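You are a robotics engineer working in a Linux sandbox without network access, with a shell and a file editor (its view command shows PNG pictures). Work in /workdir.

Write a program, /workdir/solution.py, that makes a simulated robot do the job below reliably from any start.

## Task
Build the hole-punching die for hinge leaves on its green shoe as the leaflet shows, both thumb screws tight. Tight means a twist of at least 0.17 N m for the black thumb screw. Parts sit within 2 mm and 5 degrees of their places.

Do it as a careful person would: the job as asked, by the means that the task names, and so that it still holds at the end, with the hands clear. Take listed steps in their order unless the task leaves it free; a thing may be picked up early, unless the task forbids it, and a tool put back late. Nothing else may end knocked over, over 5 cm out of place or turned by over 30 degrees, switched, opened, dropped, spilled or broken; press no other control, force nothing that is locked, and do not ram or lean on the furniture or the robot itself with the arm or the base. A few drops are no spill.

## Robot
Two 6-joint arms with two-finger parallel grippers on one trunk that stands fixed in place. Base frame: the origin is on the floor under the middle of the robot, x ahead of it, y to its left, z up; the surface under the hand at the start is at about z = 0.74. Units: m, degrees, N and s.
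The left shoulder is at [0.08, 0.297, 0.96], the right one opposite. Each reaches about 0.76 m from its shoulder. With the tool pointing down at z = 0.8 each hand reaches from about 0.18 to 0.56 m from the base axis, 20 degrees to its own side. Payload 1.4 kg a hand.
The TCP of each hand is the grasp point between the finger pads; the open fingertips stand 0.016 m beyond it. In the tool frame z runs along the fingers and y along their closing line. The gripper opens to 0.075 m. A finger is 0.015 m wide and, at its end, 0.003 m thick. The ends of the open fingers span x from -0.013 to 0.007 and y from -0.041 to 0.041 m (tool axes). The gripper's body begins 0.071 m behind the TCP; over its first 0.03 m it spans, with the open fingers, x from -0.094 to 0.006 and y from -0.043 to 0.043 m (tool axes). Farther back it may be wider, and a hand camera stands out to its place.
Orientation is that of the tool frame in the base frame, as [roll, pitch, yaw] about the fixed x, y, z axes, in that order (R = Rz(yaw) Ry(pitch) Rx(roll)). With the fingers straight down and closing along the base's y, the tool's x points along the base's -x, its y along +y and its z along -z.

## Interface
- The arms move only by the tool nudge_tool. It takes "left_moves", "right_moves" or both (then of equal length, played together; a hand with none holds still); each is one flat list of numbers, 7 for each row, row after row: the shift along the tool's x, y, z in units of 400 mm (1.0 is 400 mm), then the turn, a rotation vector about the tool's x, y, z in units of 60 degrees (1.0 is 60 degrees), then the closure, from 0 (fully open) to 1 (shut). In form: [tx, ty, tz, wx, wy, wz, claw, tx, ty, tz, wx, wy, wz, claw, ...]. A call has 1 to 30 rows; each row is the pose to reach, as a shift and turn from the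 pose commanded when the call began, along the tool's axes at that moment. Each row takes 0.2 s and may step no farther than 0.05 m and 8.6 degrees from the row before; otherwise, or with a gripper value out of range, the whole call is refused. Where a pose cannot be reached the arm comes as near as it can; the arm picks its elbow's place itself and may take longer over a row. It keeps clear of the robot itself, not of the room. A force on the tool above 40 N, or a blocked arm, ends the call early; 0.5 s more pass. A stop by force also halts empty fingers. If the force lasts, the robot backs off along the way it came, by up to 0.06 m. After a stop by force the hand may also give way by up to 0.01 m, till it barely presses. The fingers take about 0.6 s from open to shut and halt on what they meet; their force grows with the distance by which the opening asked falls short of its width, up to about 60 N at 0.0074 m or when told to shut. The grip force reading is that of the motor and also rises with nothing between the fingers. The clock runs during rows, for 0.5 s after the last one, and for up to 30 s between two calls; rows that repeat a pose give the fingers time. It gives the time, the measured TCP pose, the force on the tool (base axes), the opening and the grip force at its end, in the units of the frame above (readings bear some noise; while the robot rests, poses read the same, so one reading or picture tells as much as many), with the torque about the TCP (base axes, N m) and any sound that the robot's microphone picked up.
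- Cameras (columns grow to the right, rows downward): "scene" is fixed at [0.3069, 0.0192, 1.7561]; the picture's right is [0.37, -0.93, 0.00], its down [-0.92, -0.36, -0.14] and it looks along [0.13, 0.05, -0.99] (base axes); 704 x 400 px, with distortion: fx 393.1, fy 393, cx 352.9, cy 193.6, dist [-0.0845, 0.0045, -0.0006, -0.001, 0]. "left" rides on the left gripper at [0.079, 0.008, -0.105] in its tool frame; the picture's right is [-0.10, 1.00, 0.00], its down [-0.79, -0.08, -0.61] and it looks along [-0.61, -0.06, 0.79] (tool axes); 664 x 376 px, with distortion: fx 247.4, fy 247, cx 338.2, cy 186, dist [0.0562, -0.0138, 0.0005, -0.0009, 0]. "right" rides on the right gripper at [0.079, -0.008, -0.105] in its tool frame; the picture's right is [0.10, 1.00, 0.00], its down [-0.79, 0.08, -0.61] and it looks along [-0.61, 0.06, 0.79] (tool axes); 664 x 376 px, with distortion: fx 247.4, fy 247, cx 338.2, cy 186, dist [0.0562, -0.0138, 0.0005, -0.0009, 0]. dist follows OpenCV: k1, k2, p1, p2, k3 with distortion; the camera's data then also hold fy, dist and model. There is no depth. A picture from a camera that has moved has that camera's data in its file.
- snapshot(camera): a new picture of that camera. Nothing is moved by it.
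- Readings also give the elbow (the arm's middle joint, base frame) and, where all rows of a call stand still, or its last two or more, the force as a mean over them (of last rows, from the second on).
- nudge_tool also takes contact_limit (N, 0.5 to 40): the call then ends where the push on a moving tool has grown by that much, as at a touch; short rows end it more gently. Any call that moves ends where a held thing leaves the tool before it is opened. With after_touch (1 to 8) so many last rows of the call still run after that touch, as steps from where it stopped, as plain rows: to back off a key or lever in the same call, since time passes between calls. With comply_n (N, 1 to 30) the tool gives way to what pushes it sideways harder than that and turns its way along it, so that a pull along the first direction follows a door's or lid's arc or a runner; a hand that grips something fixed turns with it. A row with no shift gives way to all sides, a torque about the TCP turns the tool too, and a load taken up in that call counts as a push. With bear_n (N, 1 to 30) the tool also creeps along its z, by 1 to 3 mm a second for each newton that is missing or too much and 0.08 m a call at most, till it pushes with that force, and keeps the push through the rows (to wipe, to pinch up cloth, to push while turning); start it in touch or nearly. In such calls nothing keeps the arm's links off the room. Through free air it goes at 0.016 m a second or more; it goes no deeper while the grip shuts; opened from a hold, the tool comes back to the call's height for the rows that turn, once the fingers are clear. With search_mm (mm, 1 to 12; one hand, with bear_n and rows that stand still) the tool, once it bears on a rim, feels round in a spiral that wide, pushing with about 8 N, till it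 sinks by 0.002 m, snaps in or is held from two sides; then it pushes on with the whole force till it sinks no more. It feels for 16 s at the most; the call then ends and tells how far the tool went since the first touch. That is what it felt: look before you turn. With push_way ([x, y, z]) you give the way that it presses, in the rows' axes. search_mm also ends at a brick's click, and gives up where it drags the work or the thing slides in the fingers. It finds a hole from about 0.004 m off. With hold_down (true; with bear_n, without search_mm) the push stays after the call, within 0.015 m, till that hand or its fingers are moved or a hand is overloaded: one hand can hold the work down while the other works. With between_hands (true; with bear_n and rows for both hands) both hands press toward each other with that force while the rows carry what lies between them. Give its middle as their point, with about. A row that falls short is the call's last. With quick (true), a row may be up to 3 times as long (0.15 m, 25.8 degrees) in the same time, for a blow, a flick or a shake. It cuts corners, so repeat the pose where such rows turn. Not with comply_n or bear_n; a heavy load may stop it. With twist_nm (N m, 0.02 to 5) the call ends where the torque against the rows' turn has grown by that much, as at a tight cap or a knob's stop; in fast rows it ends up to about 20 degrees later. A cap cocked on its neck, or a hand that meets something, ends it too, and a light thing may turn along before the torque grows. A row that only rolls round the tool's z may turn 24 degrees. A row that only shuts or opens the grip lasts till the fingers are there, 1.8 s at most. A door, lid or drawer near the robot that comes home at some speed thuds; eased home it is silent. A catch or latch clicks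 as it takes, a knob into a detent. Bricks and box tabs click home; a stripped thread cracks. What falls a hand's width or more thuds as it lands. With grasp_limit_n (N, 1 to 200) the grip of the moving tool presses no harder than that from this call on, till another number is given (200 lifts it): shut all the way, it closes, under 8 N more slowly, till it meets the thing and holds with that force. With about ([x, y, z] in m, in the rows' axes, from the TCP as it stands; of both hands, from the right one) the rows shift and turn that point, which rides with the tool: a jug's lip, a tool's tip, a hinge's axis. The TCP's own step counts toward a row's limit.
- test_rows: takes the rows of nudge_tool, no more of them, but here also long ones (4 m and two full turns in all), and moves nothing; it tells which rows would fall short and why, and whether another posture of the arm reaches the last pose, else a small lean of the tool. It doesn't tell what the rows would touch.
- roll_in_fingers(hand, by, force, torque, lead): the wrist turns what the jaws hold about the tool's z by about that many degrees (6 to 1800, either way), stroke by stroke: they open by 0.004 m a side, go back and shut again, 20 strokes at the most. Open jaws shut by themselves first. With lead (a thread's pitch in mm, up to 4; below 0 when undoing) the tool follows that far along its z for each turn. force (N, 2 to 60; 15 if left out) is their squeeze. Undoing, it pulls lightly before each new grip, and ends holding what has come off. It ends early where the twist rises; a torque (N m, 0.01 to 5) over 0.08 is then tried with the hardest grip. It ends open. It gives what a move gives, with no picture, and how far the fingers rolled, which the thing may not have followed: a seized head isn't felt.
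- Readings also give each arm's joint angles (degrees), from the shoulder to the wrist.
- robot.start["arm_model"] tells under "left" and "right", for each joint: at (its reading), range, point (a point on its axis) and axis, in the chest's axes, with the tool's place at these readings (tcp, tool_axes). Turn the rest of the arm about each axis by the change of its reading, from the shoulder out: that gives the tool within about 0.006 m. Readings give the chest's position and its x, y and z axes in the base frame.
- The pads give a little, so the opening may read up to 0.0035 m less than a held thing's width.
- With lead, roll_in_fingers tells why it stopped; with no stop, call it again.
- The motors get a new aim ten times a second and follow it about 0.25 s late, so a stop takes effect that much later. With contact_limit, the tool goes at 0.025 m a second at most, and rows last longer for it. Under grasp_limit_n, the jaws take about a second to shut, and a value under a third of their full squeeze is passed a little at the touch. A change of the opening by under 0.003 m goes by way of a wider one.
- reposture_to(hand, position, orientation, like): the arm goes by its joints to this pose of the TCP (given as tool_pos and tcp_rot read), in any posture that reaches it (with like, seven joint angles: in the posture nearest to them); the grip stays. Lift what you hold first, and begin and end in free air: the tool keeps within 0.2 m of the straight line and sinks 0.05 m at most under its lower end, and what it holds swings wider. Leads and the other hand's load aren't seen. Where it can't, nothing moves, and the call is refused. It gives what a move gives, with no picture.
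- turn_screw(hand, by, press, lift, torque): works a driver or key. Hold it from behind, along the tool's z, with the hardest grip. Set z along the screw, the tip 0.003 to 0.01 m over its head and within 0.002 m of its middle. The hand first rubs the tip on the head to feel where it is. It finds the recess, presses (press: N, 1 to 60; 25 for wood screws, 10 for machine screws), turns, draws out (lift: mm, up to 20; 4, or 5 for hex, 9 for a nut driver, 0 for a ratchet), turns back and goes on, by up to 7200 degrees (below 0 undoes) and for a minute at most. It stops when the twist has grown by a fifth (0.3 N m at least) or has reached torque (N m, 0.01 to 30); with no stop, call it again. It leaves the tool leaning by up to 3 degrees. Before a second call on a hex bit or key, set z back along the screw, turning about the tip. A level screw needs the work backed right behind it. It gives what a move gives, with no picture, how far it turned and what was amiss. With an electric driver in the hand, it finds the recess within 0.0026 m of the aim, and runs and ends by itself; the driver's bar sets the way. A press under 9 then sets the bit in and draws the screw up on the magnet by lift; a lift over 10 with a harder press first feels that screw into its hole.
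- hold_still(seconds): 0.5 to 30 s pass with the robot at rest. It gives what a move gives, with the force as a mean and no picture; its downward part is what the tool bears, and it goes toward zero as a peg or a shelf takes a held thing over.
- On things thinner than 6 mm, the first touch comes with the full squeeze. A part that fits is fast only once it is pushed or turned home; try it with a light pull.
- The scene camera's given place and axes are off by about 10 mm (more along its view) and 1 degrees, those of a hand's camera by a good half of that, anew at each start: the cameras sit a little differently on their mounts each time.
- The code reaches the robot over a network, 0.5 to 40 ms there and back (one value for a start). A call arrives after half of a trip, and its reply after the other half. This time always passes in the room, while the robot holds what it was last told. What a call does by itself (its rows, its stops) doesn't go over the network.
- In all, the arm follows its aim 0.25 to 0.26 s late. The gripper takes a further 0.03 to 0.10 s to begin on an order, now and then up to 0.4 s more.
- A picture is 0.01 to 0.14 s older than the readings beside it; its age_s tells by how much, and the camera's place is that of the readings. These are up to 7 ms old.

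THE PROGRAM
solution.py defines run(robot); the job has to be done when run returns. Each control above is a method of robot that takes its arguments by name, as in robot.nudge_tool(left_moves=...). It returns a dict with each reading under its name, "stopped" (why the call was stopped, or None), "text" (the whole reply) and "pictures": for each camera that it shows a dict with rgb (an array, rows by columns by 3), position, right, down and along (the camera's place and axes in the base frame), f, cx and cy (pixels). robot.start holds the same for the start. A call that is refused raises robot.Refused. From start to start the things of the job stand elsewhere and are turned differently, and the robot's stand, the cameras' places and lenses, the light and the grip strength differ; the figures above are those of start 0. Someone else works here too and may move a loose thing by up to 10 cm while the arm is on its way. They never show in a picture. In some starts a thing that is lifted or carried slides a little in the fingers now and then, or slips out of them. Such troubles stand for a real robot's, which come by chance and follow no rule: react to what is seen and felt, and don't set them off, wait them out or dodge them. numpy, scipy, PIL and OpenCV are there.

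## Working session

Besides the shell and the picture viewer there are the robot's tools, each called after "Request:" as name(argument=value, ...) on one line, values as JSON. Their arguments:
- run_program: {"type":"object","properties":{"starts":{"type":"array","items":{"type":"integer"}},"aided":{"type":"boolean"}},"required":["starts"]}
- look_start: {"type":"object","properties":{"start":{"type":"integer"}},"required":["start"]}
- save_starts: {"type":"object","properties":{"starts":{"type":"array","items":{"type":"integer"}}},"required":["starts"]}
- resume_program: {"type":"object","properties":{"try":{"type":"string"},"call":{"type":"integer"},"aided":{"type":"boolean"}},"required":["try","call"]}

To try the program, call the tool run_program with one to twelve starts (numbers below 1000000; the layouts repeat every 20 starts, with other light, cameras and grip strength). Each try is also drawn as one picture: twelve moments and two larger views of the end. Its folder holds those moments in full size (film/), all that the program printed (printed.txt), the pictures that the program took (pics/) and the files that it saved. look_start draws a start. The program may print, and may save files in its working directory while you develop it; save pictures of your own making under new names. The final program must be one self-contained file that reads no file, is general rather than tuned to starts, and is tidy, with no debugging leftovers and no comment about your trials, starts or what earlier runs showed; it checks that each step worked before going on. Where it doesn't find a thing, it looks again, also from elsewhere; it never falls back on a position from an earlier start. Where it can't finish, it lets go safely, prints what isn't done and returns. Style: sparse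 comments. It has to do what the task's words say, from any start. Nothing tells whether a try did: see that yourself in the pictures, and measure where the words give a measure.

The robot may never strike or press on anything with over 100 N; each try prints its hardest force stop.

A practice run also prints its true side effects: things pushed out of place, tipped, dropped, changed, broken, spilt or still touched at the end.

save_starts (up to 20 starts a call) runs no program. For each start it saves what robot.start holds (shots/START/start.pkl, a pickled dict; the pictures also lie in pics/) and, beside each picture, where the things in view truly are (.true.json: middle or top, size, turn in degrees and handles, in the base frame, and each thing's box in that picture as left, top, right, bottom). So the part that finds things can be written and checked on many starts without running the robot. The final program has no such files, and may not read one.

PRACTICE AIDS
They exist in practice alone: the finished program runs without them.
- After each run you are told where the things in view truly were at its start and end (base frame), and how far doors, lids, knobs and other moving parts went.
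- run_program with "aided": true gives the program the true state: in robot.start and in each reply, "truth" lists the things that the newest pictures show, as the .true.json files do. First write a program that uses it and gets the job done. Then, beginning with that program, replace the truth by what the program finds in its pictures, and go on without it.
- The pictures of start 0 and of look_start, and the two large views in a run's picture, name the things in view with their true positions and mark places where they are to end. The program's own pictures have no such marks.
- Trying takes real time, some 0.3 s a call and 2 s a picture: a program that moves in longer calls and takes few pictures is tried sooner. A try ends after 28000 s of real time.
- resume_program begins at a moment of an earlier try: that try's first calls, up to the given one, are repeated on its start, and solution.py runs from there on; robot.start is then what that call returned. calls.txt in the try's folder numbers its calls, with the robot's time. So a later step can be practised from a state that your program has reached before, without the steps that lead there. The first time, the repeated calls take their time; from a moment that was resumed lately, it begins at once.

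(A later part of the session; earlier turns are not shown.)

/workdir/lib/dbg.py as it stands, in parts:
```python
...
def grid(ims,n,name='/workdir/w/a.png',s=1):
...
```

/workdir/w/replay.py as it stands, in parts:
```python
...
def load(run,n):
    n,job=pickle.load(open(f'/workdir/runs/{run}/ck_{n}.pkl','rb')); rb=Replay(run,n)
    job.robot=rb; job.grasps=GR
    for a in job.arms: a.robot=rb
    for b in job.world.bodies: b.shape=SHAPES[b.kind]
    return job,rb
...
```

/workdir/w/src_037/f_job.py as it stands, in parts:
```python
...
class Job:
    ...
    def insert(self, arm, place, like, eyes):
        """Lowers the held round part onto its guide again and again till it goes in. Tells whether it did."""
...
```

View /workdir/runs/037_start176/film.png

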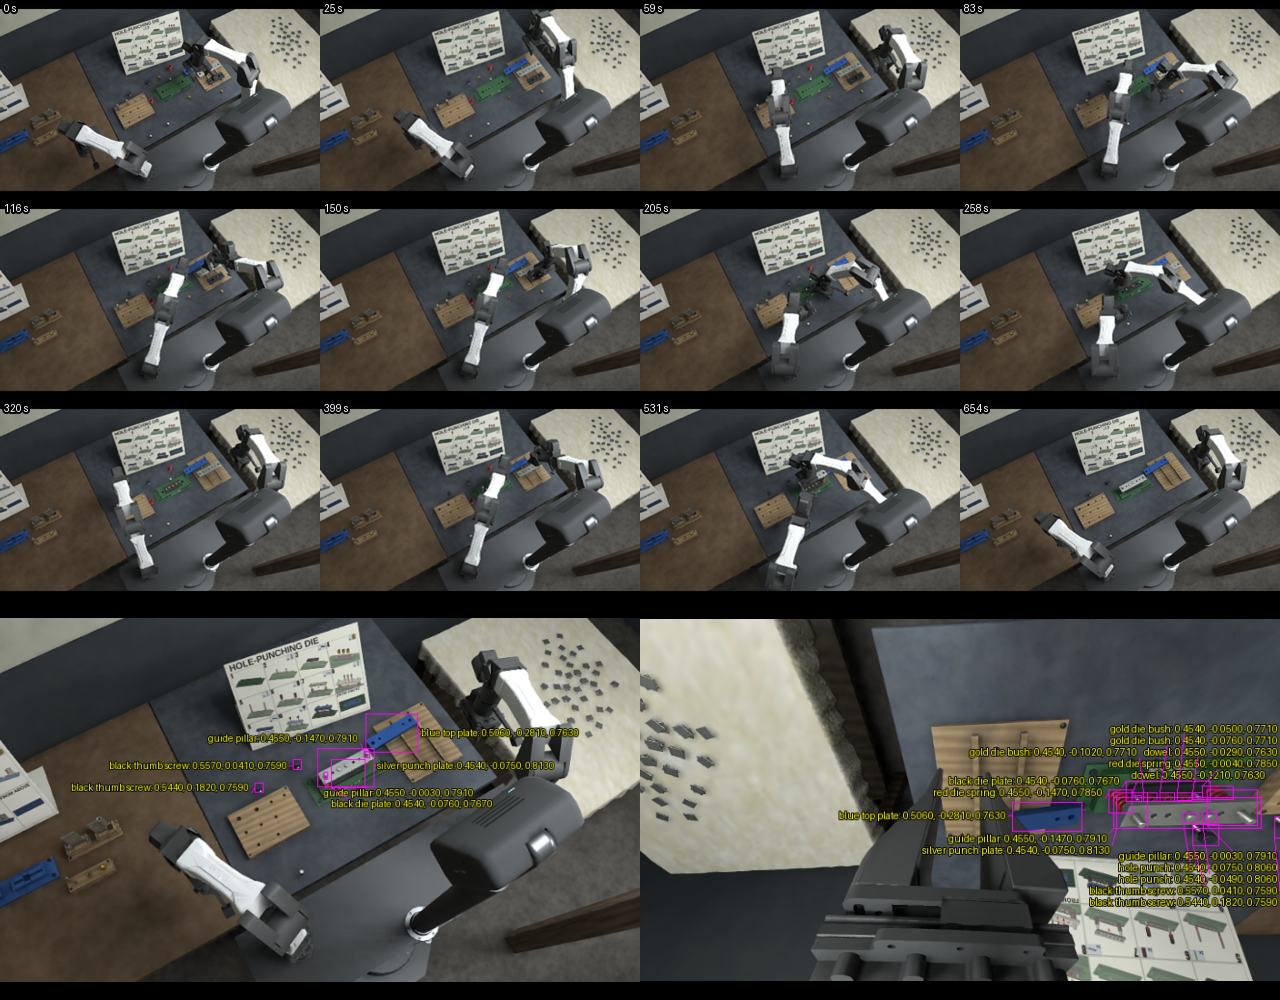

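```bash
cd /workdir && cat w/seq.py; cat w/dev_solution.py; cat lib/build.py; cat w/mock.py | head -50; ls runs/037_start190/pics | grep png | sort -n | awk 'NR>120' | tr '\n' ' ' | head -c 2500; grep -n "" runs/037_start190/calls.txt | grep -c snapshot
```

```text
# python w/seq.py RUN a b step [cols] : plain pictures by number
import sys,glob,json,os; sys.path.insert(0,'/workdir/lib')
from dbg import *
run=sys.argv[1]; a,b,st=map(int,sys.argv[2:5]); ims=[]
fs=sorted([f for f in glob.glob(f'/workdir/runs/{run}/pics/*.png')],key=lambda f:int(os.path.basename(f).split('_')[0]))
for f in [f for f in fs if a<=int(os.path.basename(f).split('_')[0])<=b][::st]:
    im=np.ascontiguousarray(cv2.imread(f)[:300,82:582,::-1]); cv2.putText(im,os.path.basename(f)[:-4],(4,20),0,.7,(255,255,0),2,cv2.LINE_AA); ims.append(im)
grid(ims,int(sys.argv[5]) if len(sys.argv)>5 else 5,s=.72); print(len(ims))
import sys; sys.path.insert(0,'/workdir/lib')
from dbg import *
def run(robot):
    dev_run(robot)
import glob,os
def text(): return ''.join(open(f).read() for f in sorted(glob.glob('/workdir/src/[a-z]_*.py')))
def load():
    import types,sys
    m=types.ModuleType('main'); sys.modules['main']=m
    for f in sorted(glob.glob('/workdir/src/[a-z]_*.py')): exec(compile(open(f).read(),f,'exec'),m.__dict__)
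    return m
# kinematic mock of the robot: checks the planner on all layouts
import sys; sys.path.insert(0,'/workdir/w')
from map import *
import dbg
class Rb:
    start=pickle.load(open('/workdir/shots/0/start.pkl','rb'))
    class Refused(Exception): pass
OUT=[]; T=[0]; VERB=[False]
def mdev(what,*a):
    if what=='print' and VERB[0]: print('%4.0f'%T[0],' '.join(map(fmt,a)))
    if what!='print': return
    if a[0]=='TAKE': OUT.append('%s%s:%.0f'%(a[1].kind[:2]+'P'*('plate' in a[1].kind),'LR'[a[3]],a[5]))
    if a[0]==' PUT cost': OUT.append('>%.0f'%a[1] if a[2] is True else '>stand(%.2f,%.2f)'%tuple(a[2][:2]))
    if a[0]=='TROUBLE': OUT.append('!'+str(a[1])+str(a[2]))
    if a[0]=='SWING': OUT.append('swing%s:%d/%.0f'%('LR'[a[1]],a[3],a[2]))
M.dev=mdev
def send(s,commands,force=np.zeros(3),via=None,**o):
    T[0]+=.2*len(commands)+.5
    if joint_room(np.array(commands)).min()<-2: s.adrift=True; raise Trouble('the arm fell short')
    if o.get('check',True):
        rel=Relief(s.world.lying(),cell=2*MM) if len(commands)>8 else None
        if rel is not None:
            pts=np.vstack([HAND_POINTS]); d=max(depth_in(rel,placed(pts,*s.tool(State(q,np.zeros(6),0,np.zeros(3)))[:2]),0) for q in commands[::2])
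            if d>0: OUT.append('HIT%.0f'%(d/MM))
    s.command=commands[-1]; s.state=State(commands[-1],s.lag_at(commands[-1],via),s.state.opening,s.weight()); s.twist=.5*(s.claw>.99)
Arm.send=send; Arm.rest=lambda s,q,way=None:q; Arm.give=lambda s,q,f:0*q; Arm.learn_lead=lambda *a:None; Arm.allows=lambda *a:True; Arm.spans=lambda *a:True
def rep(s,q): send(s,[q]); s.adrift=False
Arm.reposture=rep
def grip(s,opening,force=0):
    s.set_opening(opening); s.state.opening=opening or .012; T[0]+=1.5
Arm.grip=grip
Job.look=lambda *a:1
rng=np.random.default_rng(0)
def sight_load(s,arm,eyes,shift,turn):
    b=arm.held; arm.state.opening=b.shape.width
    if shift==1 and turn==3 and not getattr(b,'slid',0):
        b.slid=1
        b.R=rot(np.zeros(3))@b.R
        if not b.shape.round:
            if abs(b.R[1,0])>np.cos(6*DEG): pass
        r=turned(1,rng.normal()*2); b.p=PADS+r@(b.p-PADS)+rng.normal(size=3)*[MM,0,.7*MM]; b.R=r@b.R
Job.sight_load=sight_load
Arm.felt=np.zeros(3)
def press(s,more):
    p,R,_=s.tool(); s.bear(s.line((p-.003*UP,R,.01)))
Arm.press=press
def insert(s,arm,place,like,eyes):
    arm.bear(arm.approach(*carrying(arm.held,*place.entry(),like))); arm.bear(arm.line((*carrying(arm.held,*place.home(),like),.005))); T[0]+=8; return True
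def sight_screw(s,arm,screw): screw.p[2]=s.shoe.p[2]+SCREW_HOME
Job.sight_screw=sight_screw; Job.review=lambda *a:None;  Job.has_dropped_in=lambda *a:False
374_right.png 378_left.png 380_left.png 383_left.png 388_left.png 389_right.png 393_left.png 394_right.png 401_left.png 402_right.png 405_left.png 406_right.png 409_left.png 411_left.png 414_left.png 421_left.png 422_right.png 428_left.png 429_right.png 432_left.png 433_right.png 438_right.png 440_right.png 443_right.png 449_right.png 450_left.png 455_right.png 456_left.png 460_right.png 461_left.png 464_right.png 465_left.png 470_right.png 472_right.png 475_right.png 482_right.png 483_left.png 489_right.png 490_left.png 493_right.png 494_left.png 499_left.png 502_left.png 505_left.png 510_left.png 511_right.png 516_left.png 517_right.png 524_left.png 525_right.png 528_left.png 529_right.png 532_left.png 534_left.png 537_left.png 543_left.png 544_right.png 551_left.png 552_right.png 555_left.png 556_right.png 560_right.png 562_right.png 565_right.png 571_right.png 572_left.png 578_right.png 579_left.png 586_right.png 587_left.png 589_right.png 590_left.png 594_right.png 595_left.png 601_right.png 602_left.png 605_right.png 606_left.png 621_right.png 622_left.png 630_right.png 631_left.png 642_right.png 643_left.png 654_right.png 655_left.png 666_right.png 667_left.png 679_right.png 680_left.png 686_right.png 687_left.png 698_right.png 699_left.png 708_right.png 712_left.png 716_right.png 720_left.png 724_right.png 728_left.png 732_right.png 736_left.png 741_right.png 744_right.png 748_left.png 752_right.png 755_right.png 759_left.png 764_right.png 768_left.png 772_right.png 775_right.png 778_right.png 781_right.png 784_right.png 788_left.png 795_right.png 798_left.png 803_left.png 807_right.png 812_left.png 815_left.png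 818_left.png 822_left.png 828_right.png 832_right.png 835_right.png 838_right.png 841_right.png 844_right.png 847_right.png 850_left.png 853_left.png 856_left.png 859_left.png 863_left.png 866_left.png 869_left.png 872_left.png 875_left.png 878_left.png 881_left.png 885_right.png 888_right.png 891_right.png 894_right.png 897_right.png 900_left.png 905_left.png 908_left.png 913_right.png 919_left.png 925_right.png 928_right.png 933_left.png 939_right.png 943_right.png 946_left.png 949_left.png 952_left.png 955_left.png 958_left.png 962_right.png 965_right.png 968_right.png 971_right.png 974_right.png 978_left.png 981_left.png 984_left.png 987_left.png 991_right.png 995_left.png 998_right.png 1002_right.png 1005_right.png 1008_right.png 1011_left.png 1014_left.png 1017_left.png 1023_right.png 1029_left.png 1035_right.png 1039_right.png 1042_r314
```

```bash
cd /workdir && python - <<'EOF'
import json,glob,os
fs=sorted(glob.glob('runs/037_start190/pics/*.json'),key=lambda f:int(os.path.basename(f).split('_')[0]))
calls=[l.split() for l in open('runs/037_start190/calls.txt') if 'snapshot' in l]
print(len(fs),len(calls))
fs=[f for f in fs if not os.path.basename(f).startswith('000')]
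for f,c in list(zip(fs,calls))[135:215]:
    d=json.load(open(f)); print(os.path.basename(f)[:-5],c[0],c[1],[round(x,3) for x in d['position']],end=' || ')
EOF
```

```text
317 314
429_right 385 578.7 [0.504, -0.418, 0.963] || 432_left 388 582.4 [0.412, -0.053, 0.883] || 433_right 389 582.5 [0.504, -0.418, 0.963] || 438_right 393 591.5 [0.498, -0.284, 0.929] || 440_right 395 595.1 [0.497, -0.286, 0.894] || 443_right 398 598.3 [0.497, -0.285, 0.93] || 449_right 404 616.2 [0.501, -0.019, 1.0] || 450_left 405 616.2 [0.236, -0.017, 0.975] || 455_right 409 624.4 [0.505, -0.024, 0.972] || 456_left 410 624.5 [0.236, -0.017, 0.976] || 460_right 414 629.5 [0.503, -0.023, 0.948] || 461_left 415 629.5 [0.237, -0.017, 0.976] || 464_right 418 632.2 [0.503, -0.023, 0.971] || 465_left 419 632.2 [0.237, -0.017, 0.976] || 470_right 424 648.1 [0.303, -0.072, 0.874] || 472_right 426 651.4 [0.304, -0.071, 0.856] || 475_right 429 655.5 [0.305, -0.071, 0.909] || 482_right 435 667.1 [0.404, -0.137, 0.948] || 483_left 436 667.2 [0.433, 0.185, 0.949] || 489_right 442 676.5 [0.409, -0.133, 0.901] || 490_left 443 676.6 [0.433, 0.185, 0.949] || 493_right 446 679.5 [0.409, -0.133, 0.926] || 494_left 447 679.5 [0.433, 0.185, 0.949] || 499_left 451 690.8 [0.476, 0.15, 0.862] || 502_left 454 697.5 [0.48, 0.152, 0.841] || 505_left 457 701.1 [0.48, 0.153, 0.891] || 510_left 462 710.2 [0.411, 0.029, 0.94] || 511_right 463 710.3 [0.34, -0.33, 0.969] || 516_left 468 719.5 [0.413, 0.032, 0.916] || 517_right 469 719.6 [0.34, -0.33, 0.969] || 524_left 475 729.0 [0.413, 0.03, 0.884] || 525_right 476 729.0 [0.34, -0.33, 0.969] || 528_left 479 732.0 [0.413, 0.031, 0.905] || 529_right 480 732.0 [0.34, -0.33, 0.969] || 532_left 483 736.5 [0.54, 0.174, 0.846] || 534_left 485 740.2 [0.54, 0.174, 0.828] || 537_left 488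 743.8 [0.54, 0.176, 0.88] || 543_left 494 756.7 [0.408, -0.018, 0.928] || 544_right 495 756.8 [0.342, -0.379, 0.97] || 551_left 501 766.5 [0.405, -0.017, 0.873] || 552_right 502 766.6 [0.342, -0.379, 0.97] || 555_left 505 769.5 [0.405, -0.016, 0.892] || 556_right 506 769.5 [0.341, -0.379, 0.97] || 560_right 510 781.8 [0.35, -0.253, 0.931] || 562_right 512 785.5 [0.352, -0.251, 0.883] || 565_right 515 788.8 [0.351, -0.252, 0.936] || 571_right 521 804.6 [0.503, -0.023, 1.008] || 572_left 522 804.6 [0.237, -0.014, 0.971] || 578_right 527 810.2 [0.502, -0.022, 1.014] || 579_left 528 810.3 [0.236, -0.015, 0.971] || 586_right 535 824.7 [0.501, -0.022, 0.979] || 587_left 536 824.8 [0.236, -0.015, 0.972] || 589_right 538 826.5 [0.501, -0.021, 0.977] || 590_left 539 826.5 [0.236, -0.015, 0.972] || 594_right 543 830.9 [0.502, -0.032, 1.018] || 595_left 544 831.0 [0.236, -0.015, 0.972] || 601_right 550 840.5 [0.502, -0.032, 0.983] || 602_left 551 840.5 [0.236, -0.016, 0.973] || 605_right 554 843.8 [0.501, -0.033, 1.021] || 606_left 555 843.8 [0.236, -0.016, 0.973] || 621_right 569 874.0 [0.498, -0.036, 1.021] || 622_left 570 874.0 [0.237, -0.016, 0.974] || 630_right 578 886.4 [0.496, -0.035, 1.025] || 631_left 579 886.4 [0.237, -0.016, 0.974] || 642_right 589 905.3 [0.498, -0.032, 1.023] || 643_left 590 905.4 [0.237, -0.017, 0.974] || 654_right 601 927.6 [0.494, -0.03, 1.024] || 655_left 602 927.7 [0.237, -0.017, 0.974] || 666_right 612 946.4 [0.498, -0.031, 1.024] || 667_left 613 946.4 [0.237, -0.017, 0.974] || 679_right 625 971.9 [0.499, -0.027, 1.023] || 680_left 626 971.9 [0.237, -0.017, 0.974] || 686_right 632 978.8 [0.497, -0.027, 1.018] || 687_left 633 978.8 [0.233, -0.012, 0.972] || 698_right 643 996.1 [0.498, -0.025, 1.021] || 699_left 644 996.2 [0.233, -0.011, 0.971] ||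 708_right 653 1020.8 [0.388, -0.213, 1.035] || 712_left 657 1031.7 [0.397, 0.017, 0.973] || 716_right 661 1043.7 [0.504, -0.313, 1.004] || 720_left 664 1050.8 [0.401, 0.089, 1.03] || 
```

```bash
cd /workdir && python - <<'EOF'
import sys; sys.path.insert(0,'lib')
from dbg import *
ims=[]
for n in '571_right 572_left 586_right 587_left 589_right 590_left 594_right 595_left 601_right 602_left 621_right 622_left 654_right 655_left 698_right 699_left 708_right 712_left'.split():
    im=cv2.imread(f'runs/037_start190/pics/{n}.png')[...,::-1]
    im=np.ascontiguousarray(im[20:260,170:510]); cv2.putText(im,n,(4,20),0,.6,(255,255,0),2,cv2.LINE_AA); ims.append(im)
grid(ims,4,s=1.3)
EOF
sed -n 515,650p runs/037_start190/calls.txt | awk '{printf "%s:%s:%s ", $1,$2,substr($4,1,4)}'; grep -n "def dev_run" -A45 lib/dbg.py
```

```text
515:788.8:snap 516:789.0:test 517:795.8:nudg 518:798.6:nudg 519:798.8:test 520:804.6:nudg 521:804.6:snap 522:804.6:snap 523:804.8:test 524:807.4:nudg 525:807.6:test 526:810.2:nudg 527:810.2:snap 528:810.3:snap 529:813.5:nudg 530:816.7:nudg 531:820.0:nudg 532:821.6:nudg 533:823.1:nudg 534:824.7:nudg 535:824.7:snap 536:824.8:snap 537:826.4:nudg 538:826.5:snap 539:826.5:snap 540:827.8:nudg 541:829.1:nudg 542:830.9:nudg 543:830.9:snap 544:831.0:snap 545:834.2:nudg 546:835.8:nudg 547:837.3:nudg 548:838.9:nudg 549:840.4:nudg 550:840.5:snap 551:840.5:snap 552:841.7:nudg 553:843.7:nudg 554:843.8:snap 555:843.8:snap 556:847.0:nudg 557:850.2:nudg 558:853.3:nudg 559:856.5:nudg 560:859.9:nudg 561:863.3:nudg 562:864.8:nudg 563:866.4:nudg 564:867.9:nudg 565:869.5:nudg 566:871.0:nudg 567:872.2:nudg 568:873.9:nudg 569:874.0:snap 570:874.0:snap 571:877.2:nudg 572:878.8:nudg 573:880.4:nudg 574:881.9:nudg 575:883.4:nudg 576:884.6:nudg 577:886.4:nudg 578:886.4:snap 579:886.4:snap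 580:889.9:nudg 581:893.0:nudg 582:896.2:nudg 583:897.7:nudg 584:899.3:nudg 585:900.8:nudg 586:902.4:nudg 587:903.5:nudg 588:905.3:nudg 589:905.3:snap 590:905.4:snap 591:908.6:nudg 592:911.8:nudg 593:915.1:nudg 594:918.5:nudg 595:920.0:nudg 596:921.6:nudg 597:923.1:nudg 598:924.7:nudg 599:925.8:nudg 600:927.6:nudg 601:927.6:snap 602:927.7:snap 603:930.9:nudg 604:934.1:nudg 605:937.2:nudg 606:938.8:nudg 607:940.3:nudg 608:941.9:nudg 609:943.4:nudg 610:944.6:nudg 611:946.3:nudg 612:946.4:snap 613:946.4:snap 614:949.7:nudg 615:952.8:nudg 616:956.2:nudg 617:959.5:nudg 618:962.7:nudg 619:964.2:nudg 620:965.8:nudg 621:967.4:nudg 622:968.9:nudg 623:970.0:nudg 624:971.8:nudg 625:971.9:snap 626:971.9:snap 627:973.4:nudg 628:973.4:test 629:976.0:nudg 630:976.2:test 631:978.7:nudg 632:978.8:snap 633:978.8:snap 634:982.0:nudg 635:985.2:nudg 636:986.8:nudg 637:988.3:nudg 638:989.9:nudg 639:991.4:nudg 640:993.1:nudg 641:994.3:nudg 642:996.1:nudg 643:996.1:snap 644:996.2:snap 645:999.4:nudg 646:1002.5:nudg 647:1005.9:nudg 648:1007.7:nudg 649:1008.6:test 650:1009.4:repo 127:def dev_run(robot,after=None):
128-    robot=Log(robot); STATE['robot']=robot
129-    with Quiet():
130-        try:
131-            job=restore(robot) or Job(robot)
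132-            (after or Job.build)(job)
133-        except Exception: traceback.print_exc(file=sys.stdout)
134-        print('END t=%.0f cpu=%.0f'%(now(robot),time.process_time()))
135-    robot.save()
136-import sys
137:def dev_run(robot):
138-    robot=Log(robot); STATE['robot']=robot; t0=time.time()
139-    with Quiet():
140-        try: M.run(robot)
141-        except Exception: traceback.print_exc(file=sys.stdout)
142-        print('END t=%.0f cpu=%.0f real=%.0f'%(now(robot),time.process_time(),time.time()-t0))
143-    robot.save()
144-def checkpoint(robot,obj,label=''):
145-    n=sum(x[0] not in('note','start') for x in robot.log)
146-    pickle.dump((n,obj),open(f'ck_{n}.pkl','wb')); print(f'[checkpoint {label}: call {n} t={now(robot)} cpu={time.process_time():.0f}]')
147-
148-NUM={}
149-class Cap(BaseException): pass
150-class Log:
151-    def __init__(s,robot):
152-        s.r=robot; s.log=[('start',{},slim(robot.start))]; s.start=robot.start; s.Refused=robot.Refused; s.truth=robot.start.get('truth'); s.n=0; s.cap=CAP; s.shots=0
153-    def __getattr__(s,n):
154-        if n.startswith('__'): raise AttributeError(n)
155-        def f(**k):
156-            r=getattr(s.r,n)(**k); s.n+=1; s.log.append((n,k,slim(r))); s.truth=r.get('truth') or s.truth
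157-            for c,p in (r.get('pictures') or {}).items(): NUM[id(p['rgb'])]=s.shots; s.log[-1][2]['shot']=s.shots; s.log[-1][2]['lens']={k:v for k,v in p.items() if k!='rgb'}; s.shots+=1
158-            if r.get('t',0)>s.cap: s.cap=1e9; raise Cap()
159-            return r
160-        return f
161-    def note(s,**k): s.log.append(('note',k,{}))
162-    def save(s): pickle.dump(s.log,open('log.pkl','wb'))
163-    def __getstate__(s): return {}
164-CAP=3300
165-def keep(robot,v,tag=''):
166-    robot.note(view=dict(tag=tag,call=NUM.get(id(v.rgb)),p=v.p,R=v.R,focal=v.focal,centre=v.centre,dist=v.dist,side=v.arm.name,tool=v.arm.tool(v.state)[:2],
167-        bodies=[(b.kind,)+b.pose()[:2] for b in v.arm.world.bodies],dots=[(o.body.kind,o.fit,(o.uv+o.shift@o.twist).astype(np.float32)) for o in v.outlines.values()]))
168-class Kept(View):
169-    @property
170-    def rgb(s): return s.__dict__['rgb'] if 'rgb' in s.__dict__ else cv2.imread('/workdir/runs/%s/pics/%03d_%s.png'%(s.run,s.call,s.side))[...,::-1].copy()
171-def kept(run):
172-    out=[]
173-    for n,k,r in pickle.load(open(f'/workdir/runs/{run}/log.pkl','rb')):
174-        if n=='note' and 'view' in k:
175-            v=Kept.__new__(Kept); v.__dict__.update(k['view']); v.run=run; v.size=np.array([664,376]); v.cache={}; out.append(v)
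176-    return out
177-def checkpoint(robot,obj,label=''):
178-    g,obj.grasps=obj.grasps,None
179-    pickle.dump((robot.n,obj),open(f'ck_{robot.n}.pkl','wb')); obj.grasps=g; print(f'[checkpoint {label}: call {robot.n} t={now(robot)} cpu={time.process_time():.0f}]')
180-def verdict(robot,first):
181-    pil=min([t['centre'] for t in first if t['name']=='guide pillar'],key=lambda c:c[1]); sh=np.array([pil[0]-.03,pil[1]-.295,.762]); o=[]
182-    for t in robot.snapshot(camera='scene').get('truth') or []:
--
188:def dev_run(robot,main=None):
189-    import resource
190-    robot=Log(robot); STATE['robot']=robot; t0=time.time(); first=robot.truth
191-    with Quiet():
192-        try: (main or M.run)(robot)
193-        except Cap: print('Stopped: CAP')
194-        except Exception: traceback.print_exc(file=sys.stdout)
195-        if first: verdict(robot,first)
196-        print('END t=%.0f cpu=%.0f real=%.0f mem=%.0f'%(now(robot),time.process_time(),time.time()-t0,resource.getrusage(0).ru_maxrss/1e3))
197-    robot.save()
198-import functools,glob
199-@functools.lru_cache(64)
200-def picfiles(run): return [f for f in sorted(glob.glob(f'/workdir/runs/{run}/pics/*.png'),key=lambda f:int(os.path.basename(f).split('_')[0])) if not os.path.basename(f).startswith('000')]
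201-def picture(run,k): return cv2.imread(picfiles(run)[k])[...,::-1].copy()
202-Kept.rgb=property(lambda s:s.__dict__['rgb'] if 'rgb' in s.__dict__ else picture(s.run,s.call))
203-_dev=dev
204-def dev(what,*a):
205-    if what=='tried':
206-        if a[-1] or a[-2]>.36: _dev('print','  tried',*a)
207-    else: _dev(what,*a)
208-M.dev=dev
```

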